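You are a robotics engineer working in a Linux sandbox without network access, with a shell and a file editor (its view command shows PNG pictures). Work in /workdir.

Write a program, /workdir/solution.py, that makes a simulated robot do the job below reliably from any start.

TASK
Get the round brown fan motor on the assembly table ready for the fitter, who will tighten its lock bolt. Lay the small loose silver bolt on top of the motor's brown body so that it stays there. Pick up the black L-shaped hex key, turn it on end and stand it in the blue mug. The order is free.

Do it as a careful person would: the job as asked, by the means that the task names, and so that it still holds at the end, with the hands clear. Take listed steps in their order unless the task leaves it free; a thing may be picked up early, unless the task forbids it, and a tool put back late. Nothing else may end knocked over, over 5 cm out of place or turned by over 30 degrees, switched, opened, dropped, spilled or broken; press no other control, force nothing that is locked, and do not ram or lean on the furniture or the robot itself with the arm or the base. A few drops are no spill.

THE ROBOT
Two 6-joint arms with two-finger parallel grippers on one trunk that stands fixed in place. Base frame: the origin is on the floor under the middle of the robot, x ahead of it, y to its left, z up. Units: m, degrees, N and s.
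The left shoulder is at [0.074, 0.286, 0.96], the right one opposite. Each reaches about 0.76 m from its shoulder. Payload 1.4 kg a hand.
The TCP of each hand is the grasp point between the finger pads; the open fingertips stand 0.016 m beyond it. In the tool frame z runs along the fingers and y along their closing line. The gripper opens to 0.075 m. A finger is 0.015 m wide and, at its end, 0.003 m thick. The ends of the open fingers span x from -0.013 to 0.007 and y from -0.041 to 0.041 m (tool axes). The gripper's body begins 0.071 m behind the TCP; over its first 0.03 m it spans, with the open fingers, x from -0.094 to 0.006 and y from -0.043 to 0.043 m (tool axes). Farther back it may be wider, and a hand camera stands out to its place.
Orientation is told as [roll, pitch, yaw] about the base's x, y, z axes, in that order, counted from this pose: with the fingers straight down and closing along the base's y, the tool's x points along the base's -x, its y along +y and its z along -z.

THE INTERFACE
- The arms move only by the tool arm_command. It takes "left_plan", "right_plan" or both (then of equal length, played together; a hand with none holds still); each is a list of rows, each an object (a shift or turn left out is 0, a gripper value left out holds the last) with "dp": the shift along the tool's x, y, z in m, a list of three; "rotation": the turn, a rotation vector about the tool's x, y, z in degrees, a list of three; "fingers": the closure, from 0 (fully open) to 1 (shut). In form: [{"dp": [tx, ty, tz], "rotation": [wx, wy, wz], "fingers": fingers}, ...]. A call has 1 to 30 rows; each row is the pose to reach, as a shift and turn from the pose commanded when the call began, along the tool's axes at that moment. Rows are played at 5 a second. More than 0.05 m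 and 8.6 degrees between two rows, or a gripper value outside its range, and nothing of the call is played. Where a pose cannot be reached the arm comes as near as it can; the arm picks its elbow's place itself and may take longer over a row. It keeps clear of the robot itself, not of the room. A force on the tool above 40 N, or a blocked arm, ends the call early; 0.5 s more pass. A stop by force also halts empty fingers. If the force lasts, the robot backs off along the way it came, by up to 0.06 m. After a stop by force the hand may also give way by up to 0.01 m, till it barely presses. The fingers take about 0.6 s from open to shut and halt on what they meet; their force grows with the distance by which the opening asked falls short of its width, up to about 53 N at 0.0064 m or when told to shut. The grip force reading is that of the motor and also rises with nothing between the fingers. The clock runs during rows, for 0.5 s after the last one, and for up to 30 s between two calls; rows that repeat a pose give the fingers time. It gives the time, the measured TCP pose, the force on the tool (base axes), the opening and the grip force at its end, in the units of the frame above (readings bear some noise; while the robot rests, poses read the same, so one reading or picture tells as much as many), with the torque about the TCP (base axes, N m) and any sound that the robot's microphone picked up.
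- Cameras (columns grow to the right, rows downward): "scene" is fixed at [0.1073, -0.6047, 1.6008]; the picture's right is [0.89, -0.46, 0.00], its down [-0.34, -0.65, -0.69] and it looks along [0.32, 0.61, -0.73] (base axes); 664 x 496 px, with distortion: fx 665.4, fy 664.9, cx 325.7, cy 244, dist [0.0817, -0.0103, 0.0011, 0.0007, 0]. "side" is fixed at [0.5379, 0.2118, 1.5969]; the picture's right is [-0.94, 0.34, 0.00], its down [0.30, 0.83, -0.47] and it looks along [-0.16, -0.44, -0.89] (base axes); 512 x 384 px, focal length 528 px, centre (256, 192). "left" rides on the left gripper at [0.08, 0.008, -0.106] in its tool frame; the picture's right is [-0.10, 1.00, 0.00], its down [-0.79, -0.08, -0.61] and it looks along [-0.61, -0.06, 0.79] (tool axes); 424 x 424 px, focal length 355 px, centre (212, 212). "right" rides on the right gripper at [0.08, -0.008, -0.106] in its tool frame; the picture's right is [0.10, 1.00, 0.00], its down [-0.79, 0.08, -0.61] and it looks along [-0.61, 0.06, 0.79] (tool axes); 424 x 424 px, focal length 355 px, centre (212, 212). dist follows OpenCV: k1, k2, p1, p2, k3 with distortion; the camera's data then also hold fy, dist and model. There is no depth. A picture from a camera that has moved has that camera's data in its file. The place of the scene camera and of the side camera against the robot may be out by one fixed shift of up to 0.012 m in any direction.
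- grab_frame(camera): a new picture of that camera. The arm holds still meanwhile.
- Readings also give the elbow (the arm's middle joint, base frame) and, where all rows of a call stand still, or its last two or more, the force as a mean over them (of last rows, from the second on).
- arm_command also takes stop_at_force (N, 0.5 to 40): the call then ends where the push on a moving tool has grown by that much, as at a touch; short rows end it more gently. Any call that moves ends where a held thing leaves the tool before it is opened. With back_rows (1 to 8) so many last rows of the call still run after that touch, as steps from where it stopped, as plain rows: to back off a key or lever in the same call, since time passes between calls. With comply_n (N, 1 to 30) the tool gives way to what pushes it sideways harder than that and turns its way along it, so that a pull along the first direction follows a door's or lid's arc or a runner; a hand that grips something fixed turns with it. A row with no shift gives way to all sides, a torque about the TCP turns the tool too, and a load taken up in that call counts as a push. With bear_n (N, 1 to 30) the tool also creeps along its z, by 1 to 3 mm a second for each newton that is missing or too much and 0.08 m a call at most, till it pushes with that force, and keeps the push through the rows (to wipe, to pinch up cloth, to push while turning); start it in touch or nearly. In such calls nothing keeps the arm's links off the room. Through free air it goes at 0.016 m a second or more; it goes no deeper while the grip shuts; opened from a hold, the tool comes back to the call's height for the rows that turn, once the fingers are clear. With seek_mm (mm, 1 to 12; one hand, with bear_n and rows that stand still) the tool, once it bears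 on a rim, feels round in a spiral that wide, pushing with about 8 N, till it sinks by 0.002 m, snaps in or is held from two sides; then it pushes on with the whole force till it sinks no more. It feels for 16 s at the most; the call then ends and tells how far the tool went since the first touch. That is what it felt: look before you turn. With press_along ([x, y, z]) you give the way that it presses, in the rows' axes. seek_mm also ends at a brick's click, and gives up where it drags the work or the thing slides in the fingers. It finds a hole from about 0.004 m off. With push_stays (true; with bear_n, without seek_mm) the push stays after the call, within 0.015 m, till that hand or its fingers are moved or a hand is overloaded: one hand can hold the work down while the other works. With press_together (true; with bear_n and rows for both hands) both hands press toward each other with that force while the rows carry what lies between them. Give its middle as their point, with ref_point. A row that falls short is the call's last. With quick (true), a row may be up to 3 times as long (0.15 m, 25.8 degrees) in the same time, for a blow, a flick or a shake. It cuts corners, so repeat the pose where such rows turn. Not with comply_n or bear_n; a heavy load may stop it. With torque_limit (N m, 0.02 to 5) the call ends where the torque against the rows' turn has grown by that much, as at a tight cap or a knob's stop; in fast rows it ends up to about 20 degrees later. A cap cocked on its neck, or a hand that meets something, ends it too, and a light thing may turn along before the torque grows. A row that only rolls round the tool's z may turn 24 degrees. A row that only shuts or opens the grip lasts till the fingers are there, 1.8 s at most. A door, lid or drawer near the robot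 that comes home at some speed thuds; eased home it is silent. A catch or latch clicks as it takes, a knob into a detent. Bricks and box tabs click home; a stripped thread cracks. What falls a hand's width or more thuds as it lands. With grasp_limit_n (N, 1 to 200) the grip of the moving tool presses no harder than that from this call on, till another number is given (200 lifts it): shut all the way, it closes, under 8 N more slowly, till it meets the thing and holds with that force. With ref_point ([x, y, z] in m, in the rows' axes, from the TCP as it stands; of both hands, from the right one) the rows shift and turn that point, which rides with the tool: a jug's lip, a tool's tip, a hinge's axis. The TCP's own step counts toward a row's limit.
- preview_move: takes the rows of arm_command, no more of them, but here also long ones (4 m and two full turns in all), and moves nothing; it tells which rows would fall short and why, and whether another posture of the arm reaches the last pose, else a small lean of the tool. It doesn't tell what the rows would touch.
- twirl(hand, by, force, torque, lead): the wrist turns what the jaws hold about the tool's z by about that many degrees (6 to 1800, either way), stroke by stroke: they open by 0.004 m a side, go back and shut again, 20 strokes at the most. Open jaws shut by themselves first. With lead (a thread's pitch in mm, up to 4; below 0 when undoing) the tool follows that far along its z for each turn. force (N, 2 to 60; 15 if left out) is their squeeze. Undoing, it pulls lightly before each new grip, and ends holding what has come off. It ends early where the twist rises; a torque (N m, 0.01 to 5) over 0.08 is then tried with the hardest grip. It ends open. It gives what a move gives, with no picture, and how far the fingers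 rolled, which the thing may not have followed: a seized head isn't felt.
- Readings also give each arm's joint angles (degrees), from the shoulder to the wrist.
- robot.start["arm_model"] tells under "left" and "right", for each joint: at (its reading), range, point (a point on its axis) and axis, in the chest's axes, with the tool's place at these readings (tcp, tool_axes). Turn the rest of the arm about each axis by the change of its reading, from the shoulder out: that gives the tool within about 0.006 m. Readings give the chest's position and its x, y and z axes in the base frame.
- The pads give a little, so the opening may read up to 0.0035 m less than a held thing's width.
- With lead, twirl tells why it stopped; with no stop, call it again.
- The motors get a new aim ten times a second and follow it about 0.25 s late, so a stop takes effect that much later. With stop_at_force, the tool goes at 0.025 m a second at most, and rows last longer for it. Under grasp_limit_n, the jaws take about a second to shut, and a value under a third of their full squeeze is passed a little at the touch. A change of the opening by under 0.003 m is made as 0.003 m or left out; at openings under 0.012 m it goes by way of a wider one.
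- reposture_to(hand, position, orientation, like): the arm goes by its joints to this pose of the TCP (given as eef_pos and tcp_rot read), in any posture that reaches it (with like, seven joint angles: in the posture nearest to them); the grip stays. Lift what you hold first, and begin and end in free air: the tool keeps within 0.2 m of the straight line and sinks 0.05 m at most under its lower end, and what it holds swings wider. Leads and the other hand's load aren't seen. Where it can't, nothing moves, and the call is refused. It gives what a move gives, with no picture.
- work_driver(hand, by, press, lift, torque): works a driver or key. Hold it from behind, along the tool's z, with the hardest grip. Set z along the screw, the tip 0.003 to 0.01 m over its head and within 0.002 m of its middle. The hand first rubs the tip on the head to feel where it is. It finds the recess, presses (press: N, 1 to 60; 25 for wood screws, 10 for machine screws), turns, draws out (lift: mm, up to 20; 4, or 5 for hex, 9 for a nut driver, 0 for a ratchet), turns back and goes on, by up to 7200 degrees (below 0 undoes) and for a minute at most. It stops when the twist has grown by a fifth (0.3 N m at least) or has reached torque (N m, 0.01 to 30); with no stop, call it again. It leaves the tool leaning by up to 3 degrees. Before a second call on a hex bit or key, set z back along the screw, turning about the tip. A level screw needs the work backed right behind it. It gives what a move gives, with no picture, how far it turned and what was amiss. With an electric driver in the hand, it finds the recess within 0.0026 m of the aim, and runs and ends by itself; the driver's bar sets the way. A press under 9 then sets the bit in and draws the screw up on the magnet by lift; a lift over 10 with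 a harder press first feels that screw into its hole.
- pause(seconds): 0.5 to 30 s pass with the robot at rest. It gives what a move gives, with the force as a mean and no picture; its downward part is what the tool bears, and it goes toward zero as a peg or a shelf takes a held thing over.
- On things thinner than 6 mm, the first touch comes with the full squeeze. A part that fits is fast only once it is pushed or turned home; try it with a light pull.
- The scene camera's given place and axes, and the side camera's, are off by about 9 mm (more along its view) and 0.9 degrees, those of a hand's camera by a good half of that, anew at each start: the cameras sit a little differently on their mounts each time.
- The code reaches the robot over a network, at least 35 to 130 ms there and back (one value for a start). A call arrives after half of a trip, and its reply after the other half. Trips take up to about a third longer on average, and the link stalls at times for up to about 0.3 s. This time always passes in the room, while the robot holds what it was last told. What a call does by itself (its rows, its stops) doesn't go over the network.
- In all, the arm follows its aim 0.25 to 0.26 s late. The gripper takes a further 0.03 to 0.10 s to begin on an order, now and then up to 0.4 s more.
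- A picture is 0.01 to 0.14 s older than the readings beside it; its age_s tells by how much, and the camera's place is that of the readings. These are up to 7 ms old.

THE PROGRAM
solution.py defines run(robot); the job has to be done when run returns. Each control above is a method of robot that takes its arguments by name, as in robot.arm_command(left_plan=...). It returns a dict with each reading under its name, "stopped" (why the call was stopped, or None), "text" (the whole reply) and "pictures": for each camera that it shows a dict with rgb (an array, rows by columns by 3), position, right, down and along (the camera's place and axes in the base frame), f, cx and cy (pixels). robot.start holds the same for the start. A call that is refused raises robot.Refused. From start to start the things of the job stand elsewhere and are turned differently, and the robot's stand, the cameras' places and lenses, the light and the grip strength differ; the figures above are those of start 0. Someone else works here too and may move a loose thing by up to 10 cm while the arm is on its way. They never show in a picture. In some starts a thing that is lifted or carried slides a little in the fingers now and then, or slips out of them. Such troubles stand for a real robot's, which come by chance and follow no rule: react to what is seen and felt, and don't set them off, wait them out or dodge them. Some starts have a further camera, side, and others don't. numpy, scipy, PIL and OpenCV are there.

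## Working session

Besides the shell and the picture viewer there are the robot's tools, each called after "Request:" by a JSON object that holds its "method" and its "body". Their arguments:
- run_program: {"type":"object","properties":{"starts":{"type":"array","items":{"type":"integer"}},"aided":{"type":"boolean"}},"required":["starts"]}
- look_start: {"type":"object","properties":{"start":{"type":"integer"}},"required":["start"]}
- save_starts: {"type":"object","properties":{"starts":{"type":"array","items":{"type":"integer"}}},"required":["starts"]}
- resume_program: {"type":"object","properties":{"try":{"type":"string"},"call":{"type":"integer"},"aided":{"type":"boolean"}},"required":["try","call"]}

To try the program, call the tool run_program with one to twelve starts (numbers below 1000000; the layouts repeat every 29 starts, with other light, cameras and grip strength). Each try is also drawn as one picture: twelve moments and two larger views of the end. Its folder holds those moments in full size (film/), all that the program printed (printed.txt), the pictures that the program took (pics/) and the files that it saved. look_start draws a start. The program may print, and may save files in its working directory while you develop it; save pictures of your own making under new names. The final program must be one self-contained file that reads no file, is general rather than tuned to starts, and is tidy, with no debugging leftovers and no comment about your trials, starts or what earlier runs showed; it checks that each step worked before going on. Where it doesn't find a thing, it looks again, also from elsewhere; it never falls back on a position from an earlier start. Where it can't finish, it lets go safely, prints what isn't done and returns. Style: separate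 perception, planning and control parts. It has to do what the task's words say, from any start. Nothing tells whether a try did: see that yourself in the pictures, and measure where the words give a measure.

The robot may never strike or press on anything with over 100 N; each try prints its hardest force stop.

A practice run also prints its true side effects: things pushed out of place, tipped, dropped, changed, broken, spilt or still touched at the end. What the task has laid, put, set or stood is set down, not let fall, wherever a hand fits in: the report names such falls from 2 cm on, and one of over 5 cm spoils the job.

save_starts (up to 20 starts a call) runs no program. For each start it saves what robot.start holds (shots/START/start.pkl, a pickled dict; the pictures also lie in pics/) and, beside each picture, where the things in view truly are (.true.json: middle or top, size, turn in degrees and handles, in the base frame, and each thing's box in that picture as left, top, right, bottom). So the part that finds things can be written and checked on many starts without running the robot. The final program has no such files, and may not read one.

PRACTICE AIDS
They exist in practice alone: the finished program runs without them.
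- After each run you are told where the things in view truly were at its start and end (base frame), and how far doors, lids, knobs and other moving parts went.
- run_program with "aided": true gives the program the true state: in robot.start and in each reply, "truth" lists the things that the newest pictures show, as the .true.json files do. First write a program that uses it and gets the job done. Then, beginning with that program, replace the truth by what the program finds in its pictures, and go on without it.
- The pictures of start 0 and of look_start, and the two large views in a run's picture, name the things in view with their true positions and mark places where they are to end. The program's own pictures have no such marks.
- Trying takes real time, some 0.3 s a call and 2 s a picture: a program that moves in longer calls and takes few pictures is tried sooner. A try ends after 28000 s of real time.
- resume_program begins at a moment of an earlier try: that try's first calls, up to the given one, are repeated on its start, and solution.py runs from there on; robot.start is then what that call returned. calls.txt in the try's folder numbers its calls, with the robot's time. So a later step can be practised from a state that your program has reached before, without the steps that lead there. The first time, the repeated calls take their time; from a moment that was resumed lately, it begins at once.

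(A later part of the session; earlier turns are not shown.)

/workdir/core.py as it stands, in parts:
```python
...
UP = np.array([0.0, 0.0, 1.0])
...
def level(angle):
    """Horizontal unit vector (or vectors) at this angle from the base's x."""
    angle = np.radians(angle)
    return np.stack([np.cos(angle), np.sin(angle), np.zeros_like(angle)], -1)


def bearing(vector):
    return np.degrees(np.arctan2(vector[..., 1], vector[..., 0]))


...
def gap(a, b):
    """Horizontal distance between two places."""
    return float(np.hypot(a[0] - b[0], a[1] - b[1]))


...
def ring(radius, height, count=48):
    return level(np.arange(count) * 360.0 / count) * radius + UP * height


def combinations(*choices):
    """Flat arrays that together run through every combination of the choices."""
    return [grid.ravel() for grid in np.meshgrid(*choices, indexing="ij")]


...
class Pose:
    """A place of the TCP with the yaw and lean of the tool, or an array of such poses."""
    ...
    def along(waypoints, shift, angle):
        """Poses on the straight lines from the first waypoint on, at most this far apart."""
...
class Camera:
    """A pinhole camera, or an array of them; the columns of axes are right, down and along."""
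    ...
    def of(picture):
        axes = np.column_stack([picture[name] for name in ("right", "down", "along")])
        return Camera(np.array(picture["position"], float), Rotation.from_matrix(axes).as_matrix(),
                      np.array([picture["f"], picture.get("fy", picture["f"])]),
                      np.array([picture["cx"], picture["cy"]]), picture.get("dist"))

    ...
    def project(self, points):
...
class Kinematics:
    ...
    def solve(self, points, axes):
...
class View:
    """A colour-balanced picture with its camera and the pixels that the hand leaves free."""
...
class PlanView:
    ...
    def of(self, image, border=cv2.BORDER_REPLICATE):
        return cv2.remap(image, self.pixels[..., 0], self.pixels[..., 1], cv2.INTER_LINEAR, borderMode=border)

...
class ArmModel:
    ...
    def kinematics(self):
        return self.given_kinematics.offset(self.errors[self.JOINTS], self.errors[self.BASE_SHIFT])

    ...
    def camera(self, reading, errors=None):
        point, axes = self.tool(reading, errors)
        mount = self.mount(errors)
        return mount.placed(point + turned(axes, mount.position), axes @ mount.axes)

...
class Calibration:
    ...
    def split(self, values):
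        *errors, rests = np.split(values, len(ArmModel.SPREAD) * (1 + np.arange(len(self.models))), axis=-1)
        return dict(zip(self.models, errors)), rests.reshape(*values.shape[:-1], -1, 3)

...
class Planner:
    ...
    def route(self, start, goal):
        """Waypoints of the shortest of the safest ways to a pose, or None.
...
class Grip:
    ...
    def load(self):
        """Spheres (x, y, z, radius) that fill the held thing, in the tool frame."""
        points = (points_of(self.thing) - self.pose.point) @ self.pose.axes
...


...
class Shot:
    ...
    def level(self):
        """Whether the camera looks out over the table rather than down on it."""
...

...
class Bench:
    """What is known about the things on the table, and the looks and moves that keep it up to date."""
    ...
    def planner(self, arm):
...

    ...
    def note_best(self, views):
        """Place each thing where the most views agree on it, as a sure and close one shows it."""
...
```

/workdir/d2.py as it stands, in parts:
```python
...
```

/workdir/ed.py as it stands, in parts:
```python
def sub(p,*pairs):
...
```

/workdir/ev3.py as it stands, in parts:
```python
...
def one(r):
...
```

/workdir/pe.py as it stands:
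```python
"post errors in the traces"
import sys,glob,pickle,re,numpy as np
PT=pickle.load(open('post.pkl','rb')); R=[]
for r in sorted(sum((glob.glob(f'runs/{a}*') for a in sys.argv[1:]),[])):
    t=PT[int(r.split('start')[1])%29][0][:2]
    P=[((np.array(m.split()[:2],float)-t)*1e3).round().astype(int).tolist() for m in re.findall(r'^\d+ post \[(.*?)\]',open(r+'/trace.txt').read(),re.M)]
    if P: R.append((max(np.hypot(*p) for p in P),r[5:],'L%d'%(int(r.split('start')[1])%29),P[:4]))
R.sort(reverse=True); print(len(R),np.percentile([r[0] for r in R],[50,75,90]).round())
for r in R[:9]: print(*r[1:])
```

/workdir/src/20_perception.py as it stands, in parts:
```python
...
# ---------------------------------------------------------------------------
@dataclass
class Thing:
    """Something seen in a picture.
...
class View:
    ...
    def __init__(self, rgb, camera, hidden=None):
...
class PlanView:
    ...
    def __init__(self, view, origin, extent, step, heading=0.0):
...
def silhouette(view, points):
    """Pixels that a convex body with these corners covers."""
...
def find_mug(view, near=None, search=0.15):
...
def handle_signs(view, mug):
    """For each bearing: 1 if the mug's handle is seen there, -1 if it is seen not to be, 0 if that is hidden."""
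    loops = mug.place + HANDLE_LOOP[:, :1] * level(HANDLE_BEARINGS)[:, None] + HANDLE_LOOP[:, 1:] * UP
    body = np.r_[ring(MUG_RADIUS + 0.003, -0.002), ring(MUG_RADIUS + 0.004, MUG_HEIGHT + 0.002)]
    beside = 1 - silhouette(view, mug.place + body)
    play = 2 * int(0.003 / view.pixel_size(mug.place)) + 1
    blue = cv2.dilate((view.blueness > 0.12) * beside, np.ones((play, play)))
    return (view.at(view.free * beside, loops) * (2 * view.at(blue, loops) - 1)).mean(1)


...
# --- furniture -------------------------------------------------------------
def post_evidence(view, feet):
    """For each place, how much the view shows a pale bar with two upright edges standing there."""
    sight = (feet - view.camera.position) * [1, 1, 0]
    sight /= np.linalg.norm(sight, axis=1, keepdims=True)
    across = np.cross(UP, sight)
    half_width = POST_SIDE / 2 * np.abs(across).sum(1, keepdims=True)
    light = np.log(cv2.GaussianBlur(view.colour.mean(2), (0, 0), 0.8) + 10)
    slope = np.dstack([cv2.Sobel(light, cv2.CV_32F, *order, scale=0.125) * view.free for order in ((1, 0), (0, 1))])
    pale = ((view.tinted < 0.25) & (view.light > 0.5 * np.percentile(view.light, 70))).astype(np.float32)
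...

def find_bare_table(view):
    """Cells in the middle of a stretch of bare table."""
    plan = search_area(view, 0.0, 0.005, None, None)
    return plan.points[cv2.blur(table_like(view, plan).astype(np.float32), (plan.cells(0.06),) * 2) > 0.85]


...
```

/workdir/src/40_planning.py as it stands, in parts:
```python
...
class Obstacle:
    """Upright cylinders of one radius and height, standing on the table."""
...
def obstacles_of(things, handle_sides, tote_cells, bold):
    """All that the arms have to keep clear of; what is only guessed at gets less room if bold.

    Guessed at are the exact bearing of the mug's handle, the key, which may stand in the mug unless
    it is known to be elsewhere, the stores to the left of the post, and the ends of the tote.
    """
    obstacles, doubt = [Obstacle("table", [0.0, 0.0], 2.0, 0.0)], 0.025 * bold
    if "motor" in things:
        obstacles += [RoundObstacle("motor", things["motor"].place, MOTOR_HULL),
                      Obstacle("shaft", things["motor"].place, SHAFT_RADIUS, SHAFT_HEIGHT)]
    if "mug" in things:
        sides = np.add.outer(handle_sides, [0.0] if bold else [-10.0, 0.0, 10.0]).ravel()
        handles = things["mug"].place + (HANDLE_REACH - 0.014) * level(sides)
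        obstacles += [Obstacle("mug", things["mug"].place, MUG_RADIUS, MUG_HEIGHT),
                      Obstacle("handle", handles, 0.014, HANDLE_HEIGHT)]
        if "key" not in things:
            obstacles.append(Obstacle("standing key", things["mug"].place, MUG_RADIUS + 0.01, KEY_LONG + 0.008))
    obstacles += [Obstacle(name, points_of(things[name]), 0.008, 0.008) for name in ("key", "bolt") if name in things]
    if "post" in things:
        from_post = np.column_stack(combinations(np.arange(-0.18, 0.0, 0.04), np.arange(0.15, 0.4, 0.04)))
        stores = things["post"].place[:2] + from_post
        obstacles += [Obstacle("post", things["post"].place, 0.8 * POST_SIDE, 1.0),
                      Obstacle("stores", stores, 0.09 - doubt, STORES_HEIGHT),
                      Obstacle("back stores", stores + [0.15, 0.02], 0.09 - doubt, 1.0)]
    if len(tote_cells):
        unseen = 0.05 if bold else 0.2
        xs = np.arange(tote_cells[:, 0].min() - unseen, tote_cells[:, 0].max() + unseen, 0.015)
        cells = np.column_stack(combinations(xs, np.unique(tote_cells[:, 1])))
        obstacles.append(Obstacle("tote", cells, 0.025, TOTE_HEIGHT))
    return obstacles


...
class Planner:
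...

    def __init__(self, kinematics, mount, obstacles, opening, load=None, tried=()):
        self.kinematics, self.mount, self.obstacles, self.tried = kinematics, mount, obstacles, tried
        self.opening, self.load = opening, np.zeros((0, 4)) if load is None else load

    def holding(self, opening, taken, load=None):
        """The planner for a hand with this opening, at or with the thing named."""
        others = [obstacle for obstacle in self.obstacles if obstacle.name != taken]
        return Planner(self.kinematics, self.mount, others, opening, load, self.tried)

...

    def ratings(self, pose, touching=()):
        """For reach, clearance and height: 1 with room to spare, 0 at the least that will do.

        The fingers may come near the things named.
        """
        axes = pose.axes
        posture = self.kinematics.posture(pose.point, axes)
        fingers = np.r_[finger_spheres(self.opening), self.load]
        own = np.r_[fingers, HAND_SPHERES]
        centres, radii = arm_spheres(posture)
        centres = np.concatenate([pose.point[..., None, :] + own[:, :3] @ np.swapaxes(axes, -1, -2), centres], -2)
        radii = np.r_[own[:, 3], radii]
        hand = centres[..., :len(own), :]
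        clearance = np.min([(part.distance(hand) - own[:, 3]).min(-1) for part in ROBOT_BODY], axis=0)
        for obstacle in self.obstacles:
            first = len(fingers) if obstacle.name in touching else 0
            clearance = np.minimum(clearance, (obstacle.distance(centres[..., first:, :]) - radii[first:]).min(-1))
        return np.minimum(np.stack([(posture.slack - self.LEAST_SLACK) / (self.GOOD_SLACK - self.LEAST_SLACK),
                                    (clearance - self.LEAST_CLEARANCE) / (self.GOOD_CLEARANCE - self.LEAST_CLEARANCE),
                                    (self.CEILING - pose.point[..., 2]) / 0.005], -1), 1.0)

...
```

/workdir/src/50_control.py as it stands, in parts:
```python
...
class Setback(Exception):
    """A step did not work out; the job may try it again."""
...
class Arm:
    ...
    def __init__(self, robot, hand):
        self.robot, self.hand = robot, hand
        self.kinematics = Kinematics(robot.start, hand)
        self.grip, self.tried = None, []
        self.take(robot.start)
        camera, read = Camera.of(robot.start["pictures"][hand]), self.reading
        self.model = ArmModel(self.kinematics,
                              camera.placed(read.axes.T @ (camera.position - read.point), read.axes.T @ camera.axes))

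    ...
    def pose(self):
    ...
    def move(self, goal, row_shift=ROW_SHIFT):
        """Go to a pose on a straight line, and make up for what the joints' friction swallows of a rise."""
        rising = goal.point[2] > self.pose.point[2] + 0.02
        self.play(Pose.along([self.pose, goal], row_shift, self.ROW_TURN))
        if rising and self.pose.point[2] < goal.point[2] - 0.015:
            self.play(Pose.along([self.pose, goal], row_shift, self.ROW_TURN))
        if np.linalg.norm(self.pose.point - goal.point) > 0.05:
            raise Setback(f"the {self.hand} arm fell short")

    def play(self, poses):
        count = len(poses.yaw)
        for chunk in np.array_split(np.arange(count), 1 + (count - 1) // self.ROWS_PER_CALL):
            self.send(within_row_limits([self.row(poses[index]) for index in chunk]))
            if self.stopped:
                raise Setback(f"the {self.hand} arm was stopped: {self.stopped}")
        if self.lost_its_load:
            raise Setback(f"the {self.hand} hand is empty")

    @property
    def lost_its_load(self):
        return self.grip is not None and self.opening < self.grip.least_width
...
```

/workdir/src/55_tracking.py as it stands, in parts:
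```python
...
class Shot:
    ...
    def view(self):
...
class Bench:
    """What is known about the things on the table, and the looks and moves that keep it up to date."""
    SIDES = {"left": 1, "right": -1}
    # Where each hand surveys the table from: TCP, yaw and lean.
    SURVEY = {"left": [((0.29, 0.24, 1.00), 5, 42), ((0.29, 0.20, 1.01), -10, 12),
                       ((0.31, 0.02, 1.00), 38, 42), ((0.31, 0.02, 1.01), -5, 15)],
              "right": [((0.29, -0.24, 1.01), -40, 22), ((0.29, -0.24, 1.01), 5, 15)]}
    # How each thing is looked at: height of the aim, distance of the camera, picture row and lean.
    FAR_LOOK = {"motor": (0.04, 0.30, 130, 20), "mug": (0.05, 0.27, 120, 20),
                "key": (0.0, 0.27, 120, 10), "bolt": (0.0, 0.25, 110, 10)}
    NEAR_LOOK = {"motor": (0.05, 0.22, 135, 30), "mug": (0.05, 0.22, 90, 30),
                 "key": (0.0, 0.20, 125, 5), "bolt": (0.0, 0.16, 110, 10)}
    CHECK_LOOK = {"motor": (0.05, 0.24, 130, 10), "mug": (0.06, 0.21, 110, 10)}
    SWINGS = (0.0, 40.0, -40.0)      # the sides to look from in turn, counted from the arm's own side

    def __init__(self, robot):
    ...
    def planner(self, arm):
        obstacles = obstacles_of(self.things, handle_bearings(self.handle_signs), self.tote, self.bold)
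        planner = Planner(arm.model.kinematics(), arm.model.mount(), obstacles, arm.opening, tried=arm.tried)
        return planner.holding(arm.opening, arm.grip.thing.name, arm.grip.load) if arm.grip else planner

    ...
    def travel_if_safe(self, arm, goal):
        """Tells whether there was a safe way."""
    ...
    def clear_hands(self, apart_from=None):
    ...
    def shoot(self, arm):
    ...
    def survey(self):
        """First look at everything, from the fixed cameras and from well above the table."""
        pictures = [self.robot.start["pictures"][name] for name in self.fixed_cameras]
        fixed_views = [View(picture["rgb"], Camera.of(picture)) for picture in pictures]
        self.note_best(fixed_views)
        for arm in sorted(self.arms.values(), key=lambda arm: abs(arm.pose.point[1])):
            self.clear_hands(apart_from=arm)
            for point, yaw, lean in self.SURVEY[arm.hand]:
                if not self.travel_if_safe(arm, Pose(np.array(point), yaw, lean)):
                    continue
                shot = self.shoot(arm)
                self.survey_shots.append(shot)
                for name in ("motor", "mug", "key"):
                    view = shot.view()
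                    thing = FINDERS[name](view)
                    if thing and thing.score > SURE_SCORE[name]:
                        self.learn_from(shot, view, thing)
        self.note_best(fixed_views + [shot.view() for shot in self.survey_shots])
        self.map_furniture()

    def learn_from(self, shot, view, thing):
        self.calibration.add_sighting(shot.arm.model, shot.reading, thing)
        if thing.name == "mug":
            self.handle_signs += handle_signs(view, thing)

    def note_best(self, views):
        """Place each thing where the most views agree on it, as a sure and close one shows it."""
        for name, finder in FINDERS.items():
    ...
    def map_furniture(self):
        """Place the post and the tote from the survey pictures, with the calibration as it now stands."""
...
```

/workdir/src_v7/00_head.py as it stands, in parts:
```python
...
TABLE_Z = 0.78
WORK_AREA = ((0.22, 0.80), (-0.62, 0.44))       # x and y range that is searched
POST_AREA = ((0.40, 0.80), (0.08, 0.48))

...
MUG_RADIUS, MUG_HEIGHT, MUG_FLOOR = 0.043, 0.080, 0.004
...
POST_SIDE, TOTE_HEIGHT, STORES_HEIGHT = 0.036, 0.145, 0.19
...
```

```bash
cd /workdir && export OMP_NUM_THREADS=1 && cp -r src src_v8pre && cat ed.py && cat > e.py <<'E'
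from ed import *
sub("00_head.py",("POST_AREA = ((0.40, 0.80), (0.08, 0.48))","POST_AREA = ((0.48, 0.74), (0.14, 0.40))        # where the shelf's near post can stand"))
s=open('src/20_perception.py').read()
a=s.index("def post_evidence"); b=s.index("def find_bare_table")
s=s[:a]+'''def post_area(step):
    return np.column_stack(combinations(*(np.arange(low, high, step) for low, high in POST_AREA), [TABLE_Z]))


def post_evidence(view, feet):
    """For each place, how much the view shows a plain, pale bar with two upright edges standing there (0 to 1)."""
    sight = (feet - view.camera.position) * [1, 1, 0]
    sight /= np.linalg.norm(sight, axis=1, keepdims=True)
    across = np.cross(UP, sight)
    half_width = POST_SIDE / 2 * np.abs(across).sum(1, keepdims=True)
    mug = find_mug(view)
    free = view.free * (1 - silhouette(view, mug_outside(mug.place))) if mug else view.free
    light = np.log(cv2.GaussianBlur(view.colour.mean(2), (0, 0), 0.8) + 10)
    slope = np.dstack([cv2.Sobel(light, cv2.CV_32F, *order, scale=0.125) * free for order in ((1, 0), (0, 1))])
    pale = ((view.tinted < 0.25) & (view.light > 0.5 * np.percentile(view.light, 70))).astype(np.float32)

    def at(image, points):
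        pixels = np.clip(view.camera.project(points), -1e4, 1e4).astype(np.float32)
        return cv2.remap(image, pixels, None, cv2.INTER_LINEAR)

    def bar(heights):
        """How well both edges show at these heights with a pale face between them, and how much is in sight."""
        axis = feet + heights[:, None, None] * UP
        upward = view.camera.project(axis + 0.01 * UP) - view.camera.project(axis)
        normal = upward[..., ::-1] * [1, -1] / (np.linalg.norm(upward, axis=-1, keepdims=True) + 1e-9)
        seen, sides = at(free, axis), []
        for side in (-1, 1):
            steep = np.max([np.abs((at(slope, axis + side * across * (half_width + play)) * normal).sum(-1))
                            for play in np.linspace(-0.003, 0.003, 5)], axis=0)
            sides.append((np.clip((steep - 0.008) / 0.025, 0, 1) * seen).sum(0) / (seen.sum(0) + 0.3))
        return np.minimum(*sides) * (at(pale, axis) * seen).sum(0) / (seen.sum(0) + 1e-9), seen.mean(0)

    def unevenness(line):
        values = np.ma.masked_where(at(free, line) < 0.99, at(light, line))
        return np.abs(values - values.mean(0)).mean(0).filled(0.0)

    heights = np.linspace(0.06, 0.26, 11)
    shaft, shaft_seen = bar(heights)
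    foot, foot_seen = bar(np.linspace(0.008, 0.05, 5))
    foot *= 1 - bar(np.linspace(-0.06, -0.025, 4))[0]
    uneven = np.mean([unevenness(feet + heights[:, None, None] * UP + share * across * half_width)
                      for share in (-0.5, 0.0, 0.5)], axis=0)
    return ((shaft * np.minimum(shaft_seen / 0.3, 1) * (0.8 - 0.2 * foot_seen) + 0.4 * foot * foot_seen)
            * np.clip((0.15 - uneven) / 0.1, 0, 1))


def find_post(views):
    """The shelf's post, where the evidence of all views meets, unless some place far from that is nearly as likely."""
    if len(views) < 2:
        return None
    feet = post_area(0.004)
    scores = np.mean([post_evidence(view, feet) for view in views], axis=0)
    best = int(np.argmax(scores))
    rival = scores[np.linalg.norm(feet - feet[best], axis=1) > 0.08].max()
    return Thing("post", feet[best], score=float(scores[best])) if scores[best] > max(0.35, 1.15 * rival) else None


'''+s[b:]
open('src/20_perception.py','w').write(s)
sub("20_perception.py",('''    body = np.r_[ring(MUG_RADIUS + 0.003, -0.002), ring(MUG_RADIUS + 0.004, MUG_HEIGHT + 0.002)]
    beside = 1 - silhouette(view, mug.place + body)
''','''    beside = 1 - silhouette(view, mug_outside(mug.place))
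'''),('''@dataclass
class Contour:''','''def mug_outside(place):
    return place + np.r_[ring(MUG_RADIUS + 0.003, -0.002), ring(MUG_RADIUS + 0.004, MUG_HEIGHT + 0.002)]


@dataclass
class Contour:'''))
sub("40_planning.py",('''    if "post" in things:
        from_post = np.column_stack(combinations(np.arange(-0.18, 0.0, 0.04), np.arange(0.15, 0.4, 0.04)))
        stores = things["post"].place[:2] + from_post
        obstacles += [Obstacle("post", things["post"].place, 0.8 * POST_SIDE, 1.0),
                      Obstacle("stores", stores, 0.09 - doubt, STORES_HEIGHT),
                      Obstacle("back stores", stores + [0.15, 0.02], 0.09 - doubt, 1.0)]
''','''    posts = things["post"].place[None] if "post" in things else post_area(0.02)
    from_post = np.column_stack(combinations(np.arange(-0.18, 0.0, 0.04), np.arange(0.15, 0.4, 0.04)))
    stores = posts.mean(0)[:2] + from_post
    obstacles += [Obstacle("post", posts, 0.8 * POST_SIDE, 1.0),
                  Obstacle("stores", stores, 0.09 - doubt, STORES_HEIGHT),
                  Obstacle("back stores", stores + [0.15, 0.02], 0.09 - doubt, 1.0)]
'''),('''    it is known to be elsewhere, the stores to the left of the post, and the ends of the tote.
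''','''    it is known to be elsewhere, the stores to the left of the post, and the ends of the tote.
    Until the post has been found, it counts as standing everywhere that it can.
'''),
('''    def __init__(self, kinematics, mount, obstacles, opening, load=None, tried=()):
        self.kinematics, self.mount, self.obstacles, self.tried = kinematics, mount, obstacles, tried
        self.opening, self.load = opening, np.zeros((0, 4)) if load is None else load
''','''    def __init__(self, kinematics, mount, obstacles, opening, load=None, tried=(), barred=()):
        self.kinematics, self.mount, self.obstacles = kinematics, mount, obstacles
        self.opening, self.load = opening, np.zeros((0, 4)) if load is None else load
        self.tried, self.barred = tried, barred
'''),
("others, opening, load, self.tried)","others, opening, load, self.tried, self.barred)"),
('''    def ratings(self, pose, touching=()):
        """For reach, clearance and height: 1 with room to spare, 0 at the least that will do.
''','''    def openness(self, pose):
        """Below 0 for a pose near one that the arm could not get to."""
        rating = np.ones(np.shape(pose.yaw))
        for other in self.barred:
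            shift = np.linalg.norm(pose.point - other.point, axis=-1)
            swing = np.hypot(pose.yaw - other.yaw, pose.lean - other.lean)
            rating = np.minimum(rating, np.hypot(shift / 0.03, swing / 15) - 2)
        return rating

    def ratings(self, pose, touching=()):
        """For reach, clearance, height and openness: 1 with room to spare, 0 at the least that will do.
'''),
("(self.CEILING - pose.point[..., 2]) / 0.005], -1), 1.0)","(self.CEILING - pose.point[..., 2]) / 0.005, self.openness(pose)], -1), 1.0)"))
sub("50_control.py",("self.grip, self.tried = None, []","self.grip, self.tried, self.barred = None, [], []"),
('''        """Go to a pose on a straight line, and make up for what the joints' friction swallows of a rise."""
        rising = goal.point[2] > self.pose.point[2] + 0.02
        self.play(Pose.along([self.pose, goal], row_shift, self.ROW_TURN))
        if rising and self.pose.point[2] < goal.point[2] - 0.015:
            self.play(Pose.along([self.pose, goal], row_shift, self.ROW_TURN))
        if np.linalg.norm(self.pose.point - goal.point) > 0.05:
            raise Setback(f"the {self.hand} arm fell short")
''','''        """Go to a pose on a straight line, and make up for what the joints' friction swallows of a rise.

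        Where the arm gets no further, the next step is barred from then on.
        """
        rising = goal.point[2] > self.pose.point[2] + 0.02
        self.play(Pose.along([self.pose, goal], row_shift, self.ROW_TURN))
        if rising and not self.stopped and self.pose.point[2] < goal.point[2] - 0.015:
            self.play(Pose.along([self.pose, goal], row_shift, self.ROW_TURN))
        if self.stopped or np.linalg.norm(self.pose.point - goal.point) > 0.05:
            self.barred.append(Pose.along([self.pose, goal], 0.04, 20.0)[0])
            raise Setback(f"the {self.hand} arm fell short: {self.stopped or 'no stop was reported'}")
'''),
('''            if self.stopped:
                raise Setback(f"the {self.hand} arm was stopped: {self.stopped}")
        if self.lost_its_load:
            raise Setback(f"the {self.hand} hand is empty")
''','''            if self.lost_its_load:
                raise Setback(f"the {self.grip.thing.name} has slipped out of the {self.hand} hand")
            if self.stopped:
                break
'''))
sub("55_tracking.py",('''    SURVEY = {"left": [((0.29, 0.24, 1.00), 5, 42), ((0.29, 0.20, 1.01), -10, 12),
                       ((0.31, 0.02, 1.00), 38, 42),''','''    SURVEY = {"left": [((0.29, 0.24, 1.00), 7, 42), ((0.29, 0.20, 1.01), -10, 12),
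                       ((0.31, 0.02, 1.00), 43, 42),'''),
('''    # How each thing is looked at''','''    FURTHER_SURVEY = [((0.30, 0.13, 1.00), 25, 42), ((0.29, 0.30, 1.00), -5, 42), ((0.37, 0.0, 1.00), 50, 42)]
    # How each thing is looked at'''),
('''arm.opening, tried=arm.tried)''','''arm.opening,
                          tried=arm.tried, barred=arm.barred)'''),
('''        self.map_furniture()

    def learn_from''','''        self.map_furniture()
        for point, yaw, lean in self.FURTHER_SURVEY:
            if "post" not in self.things:
                self.clear_hands(apart_from=self.arms["left"])
                if self.travel_if_safe(self.arms["left"], Pose(np.array(point), yaw, lean)):
                    self.survey_shots.append(self.shoot(self.arms["left"]))
                    self.map_furniture()

    def learn_from'''))
E
python3 e.py && python3 build.py dev && grep -n "stopped" runs/03*/calls.txt | grep -i "left the tool" | head -3; cat dev.py | head -40
```

```text
def sub(p,*pairs):
    p='/workdir/src/'+p; s=open(p).read()
    for a,b in pairs:
        assert s.count(a)==1,(s.count(a),a)
        s=s.replace(a,b)
    open(p,'w').write(s)
def between(p,a,b,new):
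    p='/workdir/src/'+p; s=open(p).read(); i=s.index(a); j=s.index(b,i) if b else len(s)
    open(p,'w').write(s[:i]+new+s[j:])
from lib import *
class Rec:
    "wraps the robot and records every reply"
    def __init__(s,robot): s.r=robot; s.log=[('start',{},robot.start)]; s.start=robot.start; s.Refused=robot.Refused
    def __getattr__(s,n):
        f=getattr(s.r,n)
        def g(**k):
            o=f(**k); s.log.append((n,k,o)); return o
        return g
    def save(s): pickle.dump(s.log,open('log.pkl','wb'))
class Arm:
    def __init__(s,robot,hand): s.r=robot; s.h=hand; s.o=robot.start; s.kin=Kin(robot.start,hand)
    @property
    def p(s): return np.array(s.o[s.h+'_eef_pos'])
    @property
    def R(s): return rot_from_reading(s.o[s.h+'_tcp_rot'])
    def move(s,p,R=None,fingers=None,step=0.04,**kw):
        p0,Rm=s.p,s.R; R=Rm if R is None else R
        d=Rm.T@(np.array(p)-p0); w=np.degrees(Rot.from_matrix(Rm.T@R).as_rotvec())
        n=int(max(np.ceil(np.linalg.norm(d)/step),np.ceil(np.linalg.norm(w)/7),1))
        rows=[{'dp':list(map(float,d*(i+1)/n)),'rotation':list(map(float,w*(i+1)/n))} for i in range(n)]
        if fingers is not None: rows[0]['fingers']=fingers
        s.o=s.r.arm_command(**{s.h+'_plan':rows},**kw)
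        print(s.h,'t',s.o['time'],'err mm',((s.p-p)*1000).round(1),'deg',np.degrees(Rot.from_matrix(s.R@R.T).as_rotvec()).round(1),'F',s.o[s.h+'_force'],s.o['stopped'],list(s.o.get('pictures',{})))
        return s.o
```

```bash
cd /workdir && export OMP_NUM_THREADS=1 && cat > sl.py <<'E'
import glob,pickle
out=[]
for f in glob.glob('runs/0[23]*/printed.txt'):
    if 'left the tool' not in open(f).read(): continue
    try: L=pickle.load(open(f.replace('printed.txt','log.pkl'),'rb'))
    except Exception: continue
    for i,(n,k,o) in enumerate(L):
        if o.get('stopped') and 'left the tool' in o['stopped']:
            h='left' if '(left' in o['stopped'] else 'right'; out.append((f[5:-12],L[i-1][2].get(h+'_gripper_width'),o[h+'_gripper_width']))
for o in out: print(*o,end=' | ')
E
python3 sl.py; cat > pj.py <<'E'
import sys,pickle,sv
from core import *
from multiprocessing import Pool
PT=pickle.load(open('post.pkl','rb'))
def one(a):
    r,S=a; feet=post_area(.004); V=[sv.view(d) for d in S]; s=np.mean([post_evidence(v,feet) for v in V],0); b=s.argmax()
    t=PT[int(r.split('start')[1])%29][0]
    return round(s[b]/s[np.linalg.norm(feet-feet[b],axis=1)>.08].max(),2),round(s[b],2),round(gap(feet[b],t)*1e3),r
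if __name__=='__main__':
    with Pool(2) as p: R=sorted(p.map(one,pickle.load(open('pcache.pkl','rb'))))
    print(); print(R[:6]); print('least',min(r[1] for r in R),'err',np.percentile([r[2] for r in R],[50,90,97,100]))
E
time python3 pj.py
```

```text
022_start298 0.0044 0.0 | 033_start2035 0.0042 0.0 | 033_start2035 0.0058 0.0 | 033_start2041 0.0042 0.0 | 033_start2041 0.0042 0.0 | 033_start2041 0.0048 0.0 | 021_start274 0.0048 0.0 | 033_start2034 0.0042 0.0 | 020_start234 0.0047 0.0 | 020_start234 0.0044 0.0 | 029_start2049 0.0043 0.0 | 029_start2049 0.0043 0.0 | 032_start5803 0.0043 0.0 | 029_start2044 0.0042 0.0 | 034_start2045 0.0042 0.0 | 034_start2045 0.0042 0.0 | 034_start2045 0.0047 0.0 | 033_start2032 0.0048 0.0 | 029_start2037 0.0048 0.0 | 029_start2037 0.0048 0.0 | 029_start2050 0.0047 0.0 | 023_start316 0.0044 0.0 | 021_start266 0.0046 0.0 | 021_start266 0.0046 0.0 | 
[(np.float64(1.12), np.float64(0.53), 13, '020_start233'), (np.float64(1.49), np.float64(0.58), 15, '021_start285'), (np.float64(1.57), np.float64(0.73), 6, '029_start2036'), (np.float64(1.61), np.float64(0.81), 9, '019_start218'), (np.float64(1.64), np.float64(0.87), 15, '021_start238'), (np.float64(1.67), np.float64(0.73), 5, '017_start181')]
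least 0.53 err [ 6.   13.   18.22 46.  ]
real	0m19.703s
user	0m36.466s
sys	0m0.298s
```

```bash
cd /workdir && export OMP_NUM_THREADS=1 && cat > sr.py <<'E'
import pickle,types
from core import *
from multiprocessing import Pool
def one(s):
    st=pickle.load(open(f'shots/{s}/start.pkl','rb')); b=Bench(types.SimpleNamespace(start=st))
    b.note_best([View(st['pictures'][n]['rgb'],Camera.of(st['pictures'][n])) for n in b.fixed_cameras]); out=[]
    for h in('left','right'):
        arm=b.arms[h]; pl=b.planner(arm); p=arm.pose
        outward=55.*b.SIDES[h]; park=Pose(np.r_[(arm.kinematics.base+.27*level(outward))[:2],TABLE_Z+.23],outward/2,12.)
        for g in [Pose(np.array(a),y,l) for a,y,l in b.SURVEY[h]]+[park]+([Pose(np.array(a),y,l) for a,y,l in b.FURTHER_SURVEY] if h=='left' else []):
            w=pl.route(p,g); out.append((float(pl.rating(g)),len(w or [])))
            if w: p=g
    return out
if __name__=='__main__':
    with Pool(2) as p: R=np.array(p.map(one,range(29)))
    print(R[...,0].min(0).round(2)); print(np.median(R[...,0],0).round(2)); print(R[...,1].min(0),R[...,1].max(0))
E
python3 sr.py; time python3 ko.py 1 | tail -8; time python3 bt4.py | tail -6; time python3 ev3.py | tail
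```

```text
[ 1.    1.   -1.2   0.78  1.    1.    0.23 -3.03  1.    1.    1.  ]
[ 1.    1.   -1.19  0.79  1.    1.    0.23 -3.    1.    1.    1.  ]
[1. 1. 1. 1. 1. 1. 1. 1. 1. 1. 1.] [1. 1. 1. 1. 1. 1. 1. 1. 1. 1. 1.]
('021_start282', 14, False, 0.81, array([0.59, 0.22]))
('022_start305', 14, False, 0.81, array([0.54, 0.11]))
('017_start191', 14, False, 0.8, array([0.78, 0.02]))
('022_start293', 13, False, 0.8, array([0.62, 0.09]))
('023_start315', 14, False, 0.8, array([0.78, 0.07]))
('019_start187', 14, False, 0.79, array([ 0.79, -0.03]))
('021_start282', 14, False, 0.79, array([ 0.79, -0.27]))
('022_start292', 14, False, 0.79, array([0.64, 0.26]))
210 [(0.52, '309:81', 4), (0.53, '309:129', 4), (0.53, '309:190', 4), (0.53, '309:236', 4), (0.7, '228:107', 4), (0.75, '309:125', 6), (0.76, '165:70', 7), (0.76, '166:82', 15)] far off [(0.85, '238:64', 21), (1.0, '174:116', 22), (1.0, '174:95', 23), (1.0, '198:158', 22), (1.0, '198:63', 22), (1.0, '232:64', 23), (1.0, '237:66', 21)]
fixed true [0.38, 0.42, 0.48, 0.51, 0.58, 0.59, 0.64, 0.64, 0.65, 0.67, 0.73, 0.75, 0.79, 0.81, 0.82, 0.83, 0.86, 0.86, 0.87, 0.87, 0.89, 0.91, 0.91, 0.91, 0.91, 0.93, 0.94, 0.94, 0.95, 0.96, 0.98, 0.98, 0.98, 0.99, 0.99, 0.99, 0.99, 0.99, 0.99, 0.99, 1.0, 1.0, 1.0, 1.0, 1.0, 1.0, 1.0, 1.0, 1.0, 1.0, 1.0, 1.0, 1.0, 1.0, 1.0, 1.0, 1.0, 1.0, 1.0, 1.0, 1.0, 1.0, 1.0, 1.0, 1.0, 1.0, 1.0, 1.0, 1.0, 1.0, 1.0, 1.0, 1.0, 1.0]
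fixed false [(0.87, '3si'), (0.75, '1si'), (0.65, '14si'), (0.59, '1000si'), (0.55, '29si'), (0.5, '58si'), (0.47, '3002si'), (0.42, '13si')]
   (1.0, '016_start176', 88, 'bolt_on_motor')
   (1.0, '016_start177', 124, 'bolt_on_motor')
 false
   (0.41, '017_start187', 129, 'motor')
   (0.38, '016_start165', 110, 'motor')
   (0.37, '021_start238', 65, 'motor')
   (0.36, '017_start189', 54, 'motor')
   (0.35, '025_start1018', 98, 'motor')
   (0.34, '022_start294', 62, 'motor')
   (0.34, '020_start237', 62, 'motor')
real	0m50.897s
user	1m30.188s
sys	0m3.431s

real	0m51.852s
user	1m35.112s
sys	0m2.829s

real	0m19.066s
user	0m33.985s
sys	0m1.845s
```

```bash
cd /workdir && export OMP_NUM_THREADS=1 && cat > sr2.py <<'E'
import pickle,types
from core import *
st=pickle.load(open(f'shots/0/start.pkl','rb')); b=Bench(types.SimpleNamespace(start=st)); arm=b.arms['left']; pl=b.planner(arm); k=arm.kinematics
p=Pose(np.array([.31,.02,1.0]),38.,42.); print(k.solve(p.point,p.axes)[0].round(),k.low.round(),k.high.round())
for x,y in ((.29,.24),(.31,.02),(.34,.02),(.37,.02),(.40,.02),(.34,.06),(.37,.06),(.31,.08),(.33,.12),(.29,.30),(.31,.33),(.42,-.02)):
    row=[]
    for z in(1.0,.96):
      for lean in(30.,36.,42.,48.):
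        yaw=bearing(np.array([.603-x,.27-y])); p=Pose(np.array([x,y,z]),yaw,lean); row.append(float(pl.rating(p)))
    print(x,y,round(yaw),np.round(row,1))
E
python3 sr2.py
```

```text
[ -60.  -64.   57.  104.   41. -101.] [-173. -178.   15.  -74.  -88. -118.] [148.  28. 161. 102.  88. 118.]
0.29 0.24 5 [1. 1. 1. 1. 1. 1. 1. 1.]
0.31 0.02 40 [-0.5 -0.7 -0.9 -1.2  0.5  0.3  0.  -0.3]
0.34 0.02 44 [-0.7 -0.9 -1.1 -1.4  0.3  0.1 -0.2 -0.5]
0.37 0.02 47 [-1.2 -1.3 -1.6 -1.9 -0.1 -0.3 -0.5 -0.9]
0.4 0.02 51 [-2.1 -2.4 -2.8 -3.5 -0.6 -0.9 -1.2 -1.6]
0.34 0.06 39 [0.3 0.3 0.2 0.1 1.  1.  1.  1. ]
0.37 0.06 42 [ 0.   0.  -0.  -0.1  1.   1.   0.9  0.8]
0.31 0.08 33 [0.8 0.8 0.8 0.7 1.  1.  1.  1. ]
0.33 0.12 29 [1. 1. 1. 1. 1. 1. 1. 1.]
0.29 0.3 -5 [0.9 0.4 0.2 0.2 0.6 0.4 0.2 0.2]
0.31 0.33 -12 [ 0.7  0.6  0.6  0.6 -0.1 -0.   0.1  0.1]
0.42 -0.02 58 [-3.1 -3.3 -3.6 -3.9 -2.7 -2.9 -3.2 -3.6]
```

```bash
cd /workdir && export OMP_NUM_THREADS=1 && cat > e.py <<'E'
from ed import *
sub("55_tracking.py",("((0.31, 0.02, 1.00), 43, 42)","((0.32, 0.045, 0.98), 40, 40)"),
("[((0.30, 0.13, 1.00), 25, 42), ((0.29, 0.30, 1.00), -5, 42), ((0.37, 0.0, 1.00), 50, 42)]","[((0.33, 0.13, 1.00), 28, 42), ((0.29, 0.30, 1.00), -4, 35), ((0.37, 0.06, 0.96), 43, 40)]"))
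E
python3 e.py && python3 build.py dev && python3 sr.py; python3 ko.py 1 | head -14; python3 ev3.py | cut -c1-200 | head -40
```

```text
[1.   1.   0.17 0.78 1.   1.   0.48 0.81 1.   1.   1.  ]
[1.   1.   0.17 0.79 1.   1.   0.48 0.81 1.   1.   1.  ]
[1. 1. 1. 1. 1. 1. 1. 1. 1. 1. 1.] [1. 1. 1. 1. 1. 1. 1. 1. 1. 1. 1.]
074_right (array([ 0.224, -0.017,  0.783]), 52, -1, 0.82, 1)
076_right (array([ 0.23 , -0.011,  0.783]), 47, -1, 0.94, 2)
079_right (array([0.227, 0.002, 0.783]), 43, -1, 0.73, 1)
true 472 [0.7755 0.94   1.     1.    ] 446
('017_start188', 14, False, 0.89, array([ 0.78, -0.06]))
('021_start271', 13, False, 0.89, array([0.79, 0.19]))
('020_start235', 13, False, 0.83, array([0.65, 0.05]))
('016_start174', 13, False, 0.82, array([0.77, 0.08]))
('017_start189', 14, False, 0.82, array([0.53, 0.11]))
('020_start184', 14, False, 0.82, array([0.78, 0.17]))
('021_start282', 14, False, 0.81, array([0.59, 0.22]))
('022_start305', 14, False, 0.81, array([0.54, 0.11]))
('017_start191', 14, False, 0.8, array([0.78, 0.02]))
('022_start293', 13, False, 0.8, array([0.62, 0.09]))
key 91 217
 true
   (0.87, '023_start310', 77, 'key_in_mug')
   (0.88, '016_start179', 108, 'key_in_mug')
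   (0.88, '017_start185', 78, 'key_in_mug')
   (0.88, '021_start277', 91, 'key_in_mug')
   (0.9, '017_start183', 52, 'key_in_mug')
   (0.9, '020_start233', 55, 'key_in_mug')
   (0.9, '020_start234', 143, 'key_in_mug')
 false
   (0.5, '029_start2049', 45, 'key_in_mug')
   (0.38, '029_start2049', 41, 'key_in_mug')
   (0.21, '022_start302', 17, 'mug')
   (0.21, '020_start234', 40, 'key_in_mug')
   (0.16, '021_start282', 66, 'mug')
   (0.16, '021_start282', 18, 'mug')
   (0.16, '017_start186', 16, 'mug')
bolt 89 106
 true
   (0.86, '021_start277', 141, 'bolt_on_motor')
   (1.0, '016_start165', 170, 'bolt_on_motor')
   (1.0, '016_start167', 102, 'bolt_on_motor')
   (1.0, '016_start174', 145, 'bolt_on_motor')
   (1.0, '016_start175', 91, 'bolt_on_motor')
   (1.0, '016_start176', 88, 'bolt_on_motor')
   (1.0, '016_start177', 124, 'bolt_on_motor')
 false
   (0.41, '017_start187', 129, 'motor')
   (0.38, '016_start165', 110, 'motor')
   (0.37, '021_start238', 65, 'motor')
   (0.36, '017_start189', 54, 'motor')
   (0.35, '025_start1018', 98, 'motor')
   (0.34, '022_start294', 62, 'motor')
   (0.34, '020_start237', 62, 'motor')
```

```bash
cd /workdir && sed -i 's/((0.32, 0.045, 0.98), 40, 40)/((0.32, 0.05, 0.975), 40, 40)/' src/55_tracking.py && python3 build.py dev
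```

```text
(no output)
```

Request:
{"method": "run_program", "body": {"starts": [2072,2078,2080,2081,2085,2060,2079,2073,2084,2075], "aided": true}}

```text
start 2072: the program ran to its end; ended at 180 s after 137 calls; force stops 0; side effects: none; picture: runs/035_start2072/film.png
truly, at the start (base frame, m): mounting bolt middle [0.517, -0.125, 0.784], turned -50.0 degrees; fan motor middle [0.56, 0.02, 0.837], turned -85.0 degrees; hex key middle [0.403, 0.174, 0.782], turned -154.0 degrees; enamel mug middle [0.558, 0.2, 0.82], turned 6.0 degrees; parts tote middle [0.554, -0.7, 0.85], turned -91.0 degrees
truly, at the end (base frame, m): mounting bolt middle [0.539, 0.006, 0.839], turned -55.0 degrees; fan motor middle [0.56, 0.02, 0.837], turned -85.0 degrees; hex key middle [0.569, 0.215, 0.82], turned 42.0 degrees; mug top [0.543, 0.199, 0.784], turned 5.0 degrees; bale of parts middle [0.466, 0.567, 0.871], turned -93.0 degrees; parts tote middle [0.554, -0.7, 0.85], turned -91.0 degrees

start 2078: the program ran to its end; ended at 222 s after 155 calls; force stops 0; side effects: none; picture: runs/035_start2078/film.png
truly, at the start (base frame, m): mounting bolt middle [0.377, -0.246, 0.784], turned 18.0 degrees; fan motor middle [0.641, -0.006, 0.837], turned -109.0 degrees; hex key middle [0.457, 0.15, 0.782], turned 91.0 degrees; enamel mug middle [0.573, 0.2, 0.82], turned -102.0 degrees; parts tote middle [0.537, -0.704, 0.85], turned -91.0 degrees
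truly, at the end (base frame, m): mounting bolt middle [0.621, -0.013, 0.839], turned 111.0 degrees; fan motor middle [0.641, -0.006, 0.837], turned -109.0 degrees; hex key middle [0.601, 0.221, 0.831], turned -109.0 degrees; bale of parts middle [0.566, 0.517, 0.871], turned -93.0 degrees; parts tote middle [0.537, -0.704, 0.85], turned -91.0 degrees
Setback: the key is no longer where it was

start 2080: the program ran to its end; ended at 226 s after 163 calls; force stops 0; side effects: none; picture: runs/035_start2080/film.png
truly, at the start (base frame, m): mounting bolt middle [0.387, -0.223, 0.784], turned -8.0 degrees; fan motor middle [0.353, -0.057, 0.837], turned 92.0 degrees; hex key middle [0.321, 0.295, 0.782], turned 117.0 degrees; mug top [0.448, 0.19, 0.784], turned 27.0 degrees; enamel mug middle [0.461, 0.197, 0.82], turned 27.0 degrees
truly, at the end (base frame, m): mounting bolt middle [0.337, -0.071, 0.839], turned -48.0 degrees; fan motor middle [0.353, -0.057, 0.837], turned 92.0 degrees; hex key middle [0.473, 0.183, 0.831], turned 172.0 degrees; mug top [0.448, 0.19, 0.784], turned 27.0 degrees; parts tote middle [0.379, -0.65, 0.85], turned -91.0 degrees; bale of parts middle [0.466, 0.617, 0.871], turned -93.0 degrees
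Setback: there is no longer room to take the bolt that way

start 2081: the program ran to its end; ended at 132 s after 102 calls; force stops 0; side effects: none; picture: runs/035_start2081/film.png
truly, at the start (base frame, m): mounting bolt middle [0.499, -0.198, 0.784], turned 120.0 degrees; fan motor middle [0.553, -0.052, 0.837], turned 81.0 degrees; hex key middle [0.453, 0.131, 0.782], turned -57.0 degrees; mug top [0.537, 0.252, 0.784], turned 167.0 degrees; enamel mug middle [0.522, 0.255, 0.82], turned 167.0 degrees
truly, at the end (base frame, m): mounting bolt middle [0.53, -0.065, 0.839], turned 117.0 degrees; fan motor middle [0.553, -0.052, 0.837], turned 81.0 degrees; hex key middle [0.564, 0.274, 0.828], turned 21.0 degrees; mug top [0.537, 0.252, 0.784], turned 167.0 degrees; bale of parts middle [0.516, 0.567, 0.871], turned -93.0 degrees

start 2085: the program ran to its end; ended at 204 s after 144 calls; force stops 0; side effects: none; picture: runs/035_start2085/film.png
truly, at the start (base frame, m): mounting bolt middle [0.56, -0.266, 0.784], turned -116.0 degrees; fan motor middle [0.62, -0.022, 0.837], turned 13.0 degrees; hex key middle [0.492, 0.144, 0.782], turned 86.0 degrees; mug top [0.662, 0.24, 0.784], turned 0.0 degrees; enamel mug middle [0.677, 0.24, 0.82], turned 0.0 degrees; parts tote middle [0.63, -0.65, 0.85], turned -91.0 degrees
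truly, at the end (base frame, m): mounting bolt middle [0.6, -0.033, 0.839], turned -64.0 degrees; fan motor middle [0.62, -0.022, 0.837], turned 13.0 degrees; hex key middle [0.684, 0.259, 0.822], turned 77.0 degrees; mug top [0.662, 0.24, 0.784], turned 0.0 degrees; bale of parts middle [0.516, 0.617, 0.871], turned -93.0 degrees
Setback: the key has slipped out of the left hand
Setback: the key is no longer where it was

start 2060: the program ran to its end; ended at 143 s after 104 calls; force stops 0; side effects: none; picture: runs/035_start2060/film.png
truly, at the start (base frame, m): mounting bolt middle [0.343, -0.21, 0.784], turned -118.0 degrees; fan motor middle [0.515, -0.2, 0.837], turned 46.0 degrees; hex key middle [0.379, 0.044, 0.782], turned -85.0 degrees; enamel mug middle [0.554, -0.006, 0.82], turned 159.0 degrees
truly, at the end (base frame, m): mounting bolt middle [0.49, -0.208, 0.839], turned -74.0 degrees; fan motor middle [0.515, -0.2, 0.837], turned 46.0 degrees; hex key middle [0.598, -0.018, 0.82], turned -11.0 degrees; bale of parts middle [0.466, 0.567, 0.871], turned -93.0 degrees; parts tote middle [0.437, -0.82, 0.85], turned -91.0 degrees

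start 2079: the program ran to its end; ended at 145 s after 102 calls; force stops 0; side effects: none; picture: runs/035_start2079/film.png
truly, at the start (base frame, m): mounting bolt middle [0.445, -0.222, 0.784], turned 35.0 degrees; fan motor middle [0.536, -0.011, 0.837], turned 98.0 degrees; hex key middle [0.347, 0.076, 0.782], turned 41.0 degrees; enamel mug middle [0.583, 0.151, 0.82], turned 172.0 degrees; parts tote middle [0.487, -0.708, 0.85], turned -91.0 degrees
truly, at the end (base frame, m): mounting bolt middle [0.515, -0.023, 0.839], turned 123.0 degrees; fan motor middle [0.536, -0.011, 0.837], turned 98.0 degrees; hex key middle [0.627, 0.159, 0.821], turned 48.0 degrees; mug top [0.598, 0.149, 0.784], turned 172.0 degrees; bale of parts middle [0.516, 0.517, 0.871], turned -93.0 degrees; parts tote middle [0.487, -0.708, 0.85], turned -91.0 degrees

start 2073: the program ran to its end; ended at 189 s after 154 calls; force stops 0; side effects: none; picture: runs/035_start2073/film.png
truly, at the start (base frame, m): mounting bolt middle [0.387, -0.233, 0.784], turned 165.0 degrees; fan motor middle [0.531, -0.127, 0.837], turned 32.0 degrees; hex key middle [0.416, 0.196, 0.782], turned -175.0 degrees; enamel mug middle [0.551, 0.156, 0.82], turned 146.0 degrees; parts tote middle [0.547, -0.7, 0.85], turned -91.0 degrees
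truly, at the end (base frame, m): mounting bolt middle [0.513, -0.131, 0.839], turned 110.0 degrees; fan motor middle [0.531, -0.127, 0.837], turned 32.0 degrees; hex key middle [0.589, 0.144, 0.83], turned 177.0 degrees; bale of parts middle [0.466, 0.567, 0.871], turned -93.0 degrees; parts tote middle [0.547, -0.7, 0.85], turned -91.0 degrees
Setback: the key is no longer where it was

start 2084: the program ran to its end; ended at 216 s after 142 calls; force stops 0; side effects: none; picture: runs/035_start2084/film.png
truly, at the start (base frame, m): mounting bolt middle [0.383, -0.232, 0.784], turned 7.0 degrees; fan motor middle [0.661, -0.133, 0.837], turned -61.0 degrees; hex key middle [0.546, 0.086, 0.782], turned 58.0 degrees; mug top [0.665, 0.102, 0.784], turned -29.0 degrees; enamel mug middle [0.678, 0.095, 0.82], turned -29.0 degrees
truly, at the end (base frame, m): mounting bolt middle [0.639, -0.138, 0.839], turned 106.0 degrees; fan motor middle [0.661, -0.133, 0.837], turned -61.0 degrees; hex key middle [0.689, 0.098, 0.829], turned -172.0 degrees; mug top [0.665, 0.102, 0.784], turned -29.0 degrees; bale of parts middle [0.566, 0.517, 0.871], turned -93.0 degrees

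start 2075: the program ran to its end; ended at 193 s after 149 calls; force stops 0; side effects: none; picture: runs/035_start2075/film.png
truly, at the start (base frame, m): mounting bolt middle [0.585, -0.236, 0.784], turned 97.0 degrees; fan motor middle [0.667, -0.037, 0.837], turned -94.0 degrees; hex key middle [0.488, 0.117, 0.782], turned 23.0 degrees; mug top [0.667, 0.176, 0.784], turned -54.0 degrees; enamel mug middle [0.676, 0.164, 0.82], turned -54.0 degrees
truly, at the end (base frame, m): mounting bolt middle [0.65, -0.045, 0.839], turned 114.0 degrees; fan motor middle [0.667, -0.037, 0.837], turned -94.0 degrees; hex key middle [0.691, 0.182, 0.831], turned -120.0 degrees; mug top [0.667, 0.176, 0.784], turned -54.0 degrees; bale of parts middle [0.566, 0.567, 0.871], turned -93.0 degrees
```

```bash
cd /workdir && export OMP_NUM_THREADS=1; cp -r src src_v8; python3 pe.py 035; python3 d2.py 035; python3 pw.py 035_start2078 035_start2080 035_start2081 035_start2085 035_start2072 035_start2060
```

```text
10 [ 6.  7. 10.]
035_start2060 L1 [[3, 3], [11, 3], [3, -1]]
035_start2085 L26 [[-3, -3], [-7, -7], [1, -3], [1, -3]]
035_start2084 L25 [[-5, -3], [3, -3], [3, -3], [7, 1]]
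035_start2080 L21 [[7, 1], [3, 1], [3, 1], [-5, -3]]
035_start2075 L16 [[3, -1], [-5, -5], [-1, -5], [-1, -1]]
035_start2079 L20 [[5, -3], [5, -3], [5, 1]]
035_start2078 L19 [[-1, 5], [-5, -3], [-1, -3], [3, 1]]
035_start2073 L14 [[-1, 3], [3, 3], [-5, -1], [-5, -1]]
035_start2081 L22 [[1, 3], [1, 3], [-3, 3]]
```

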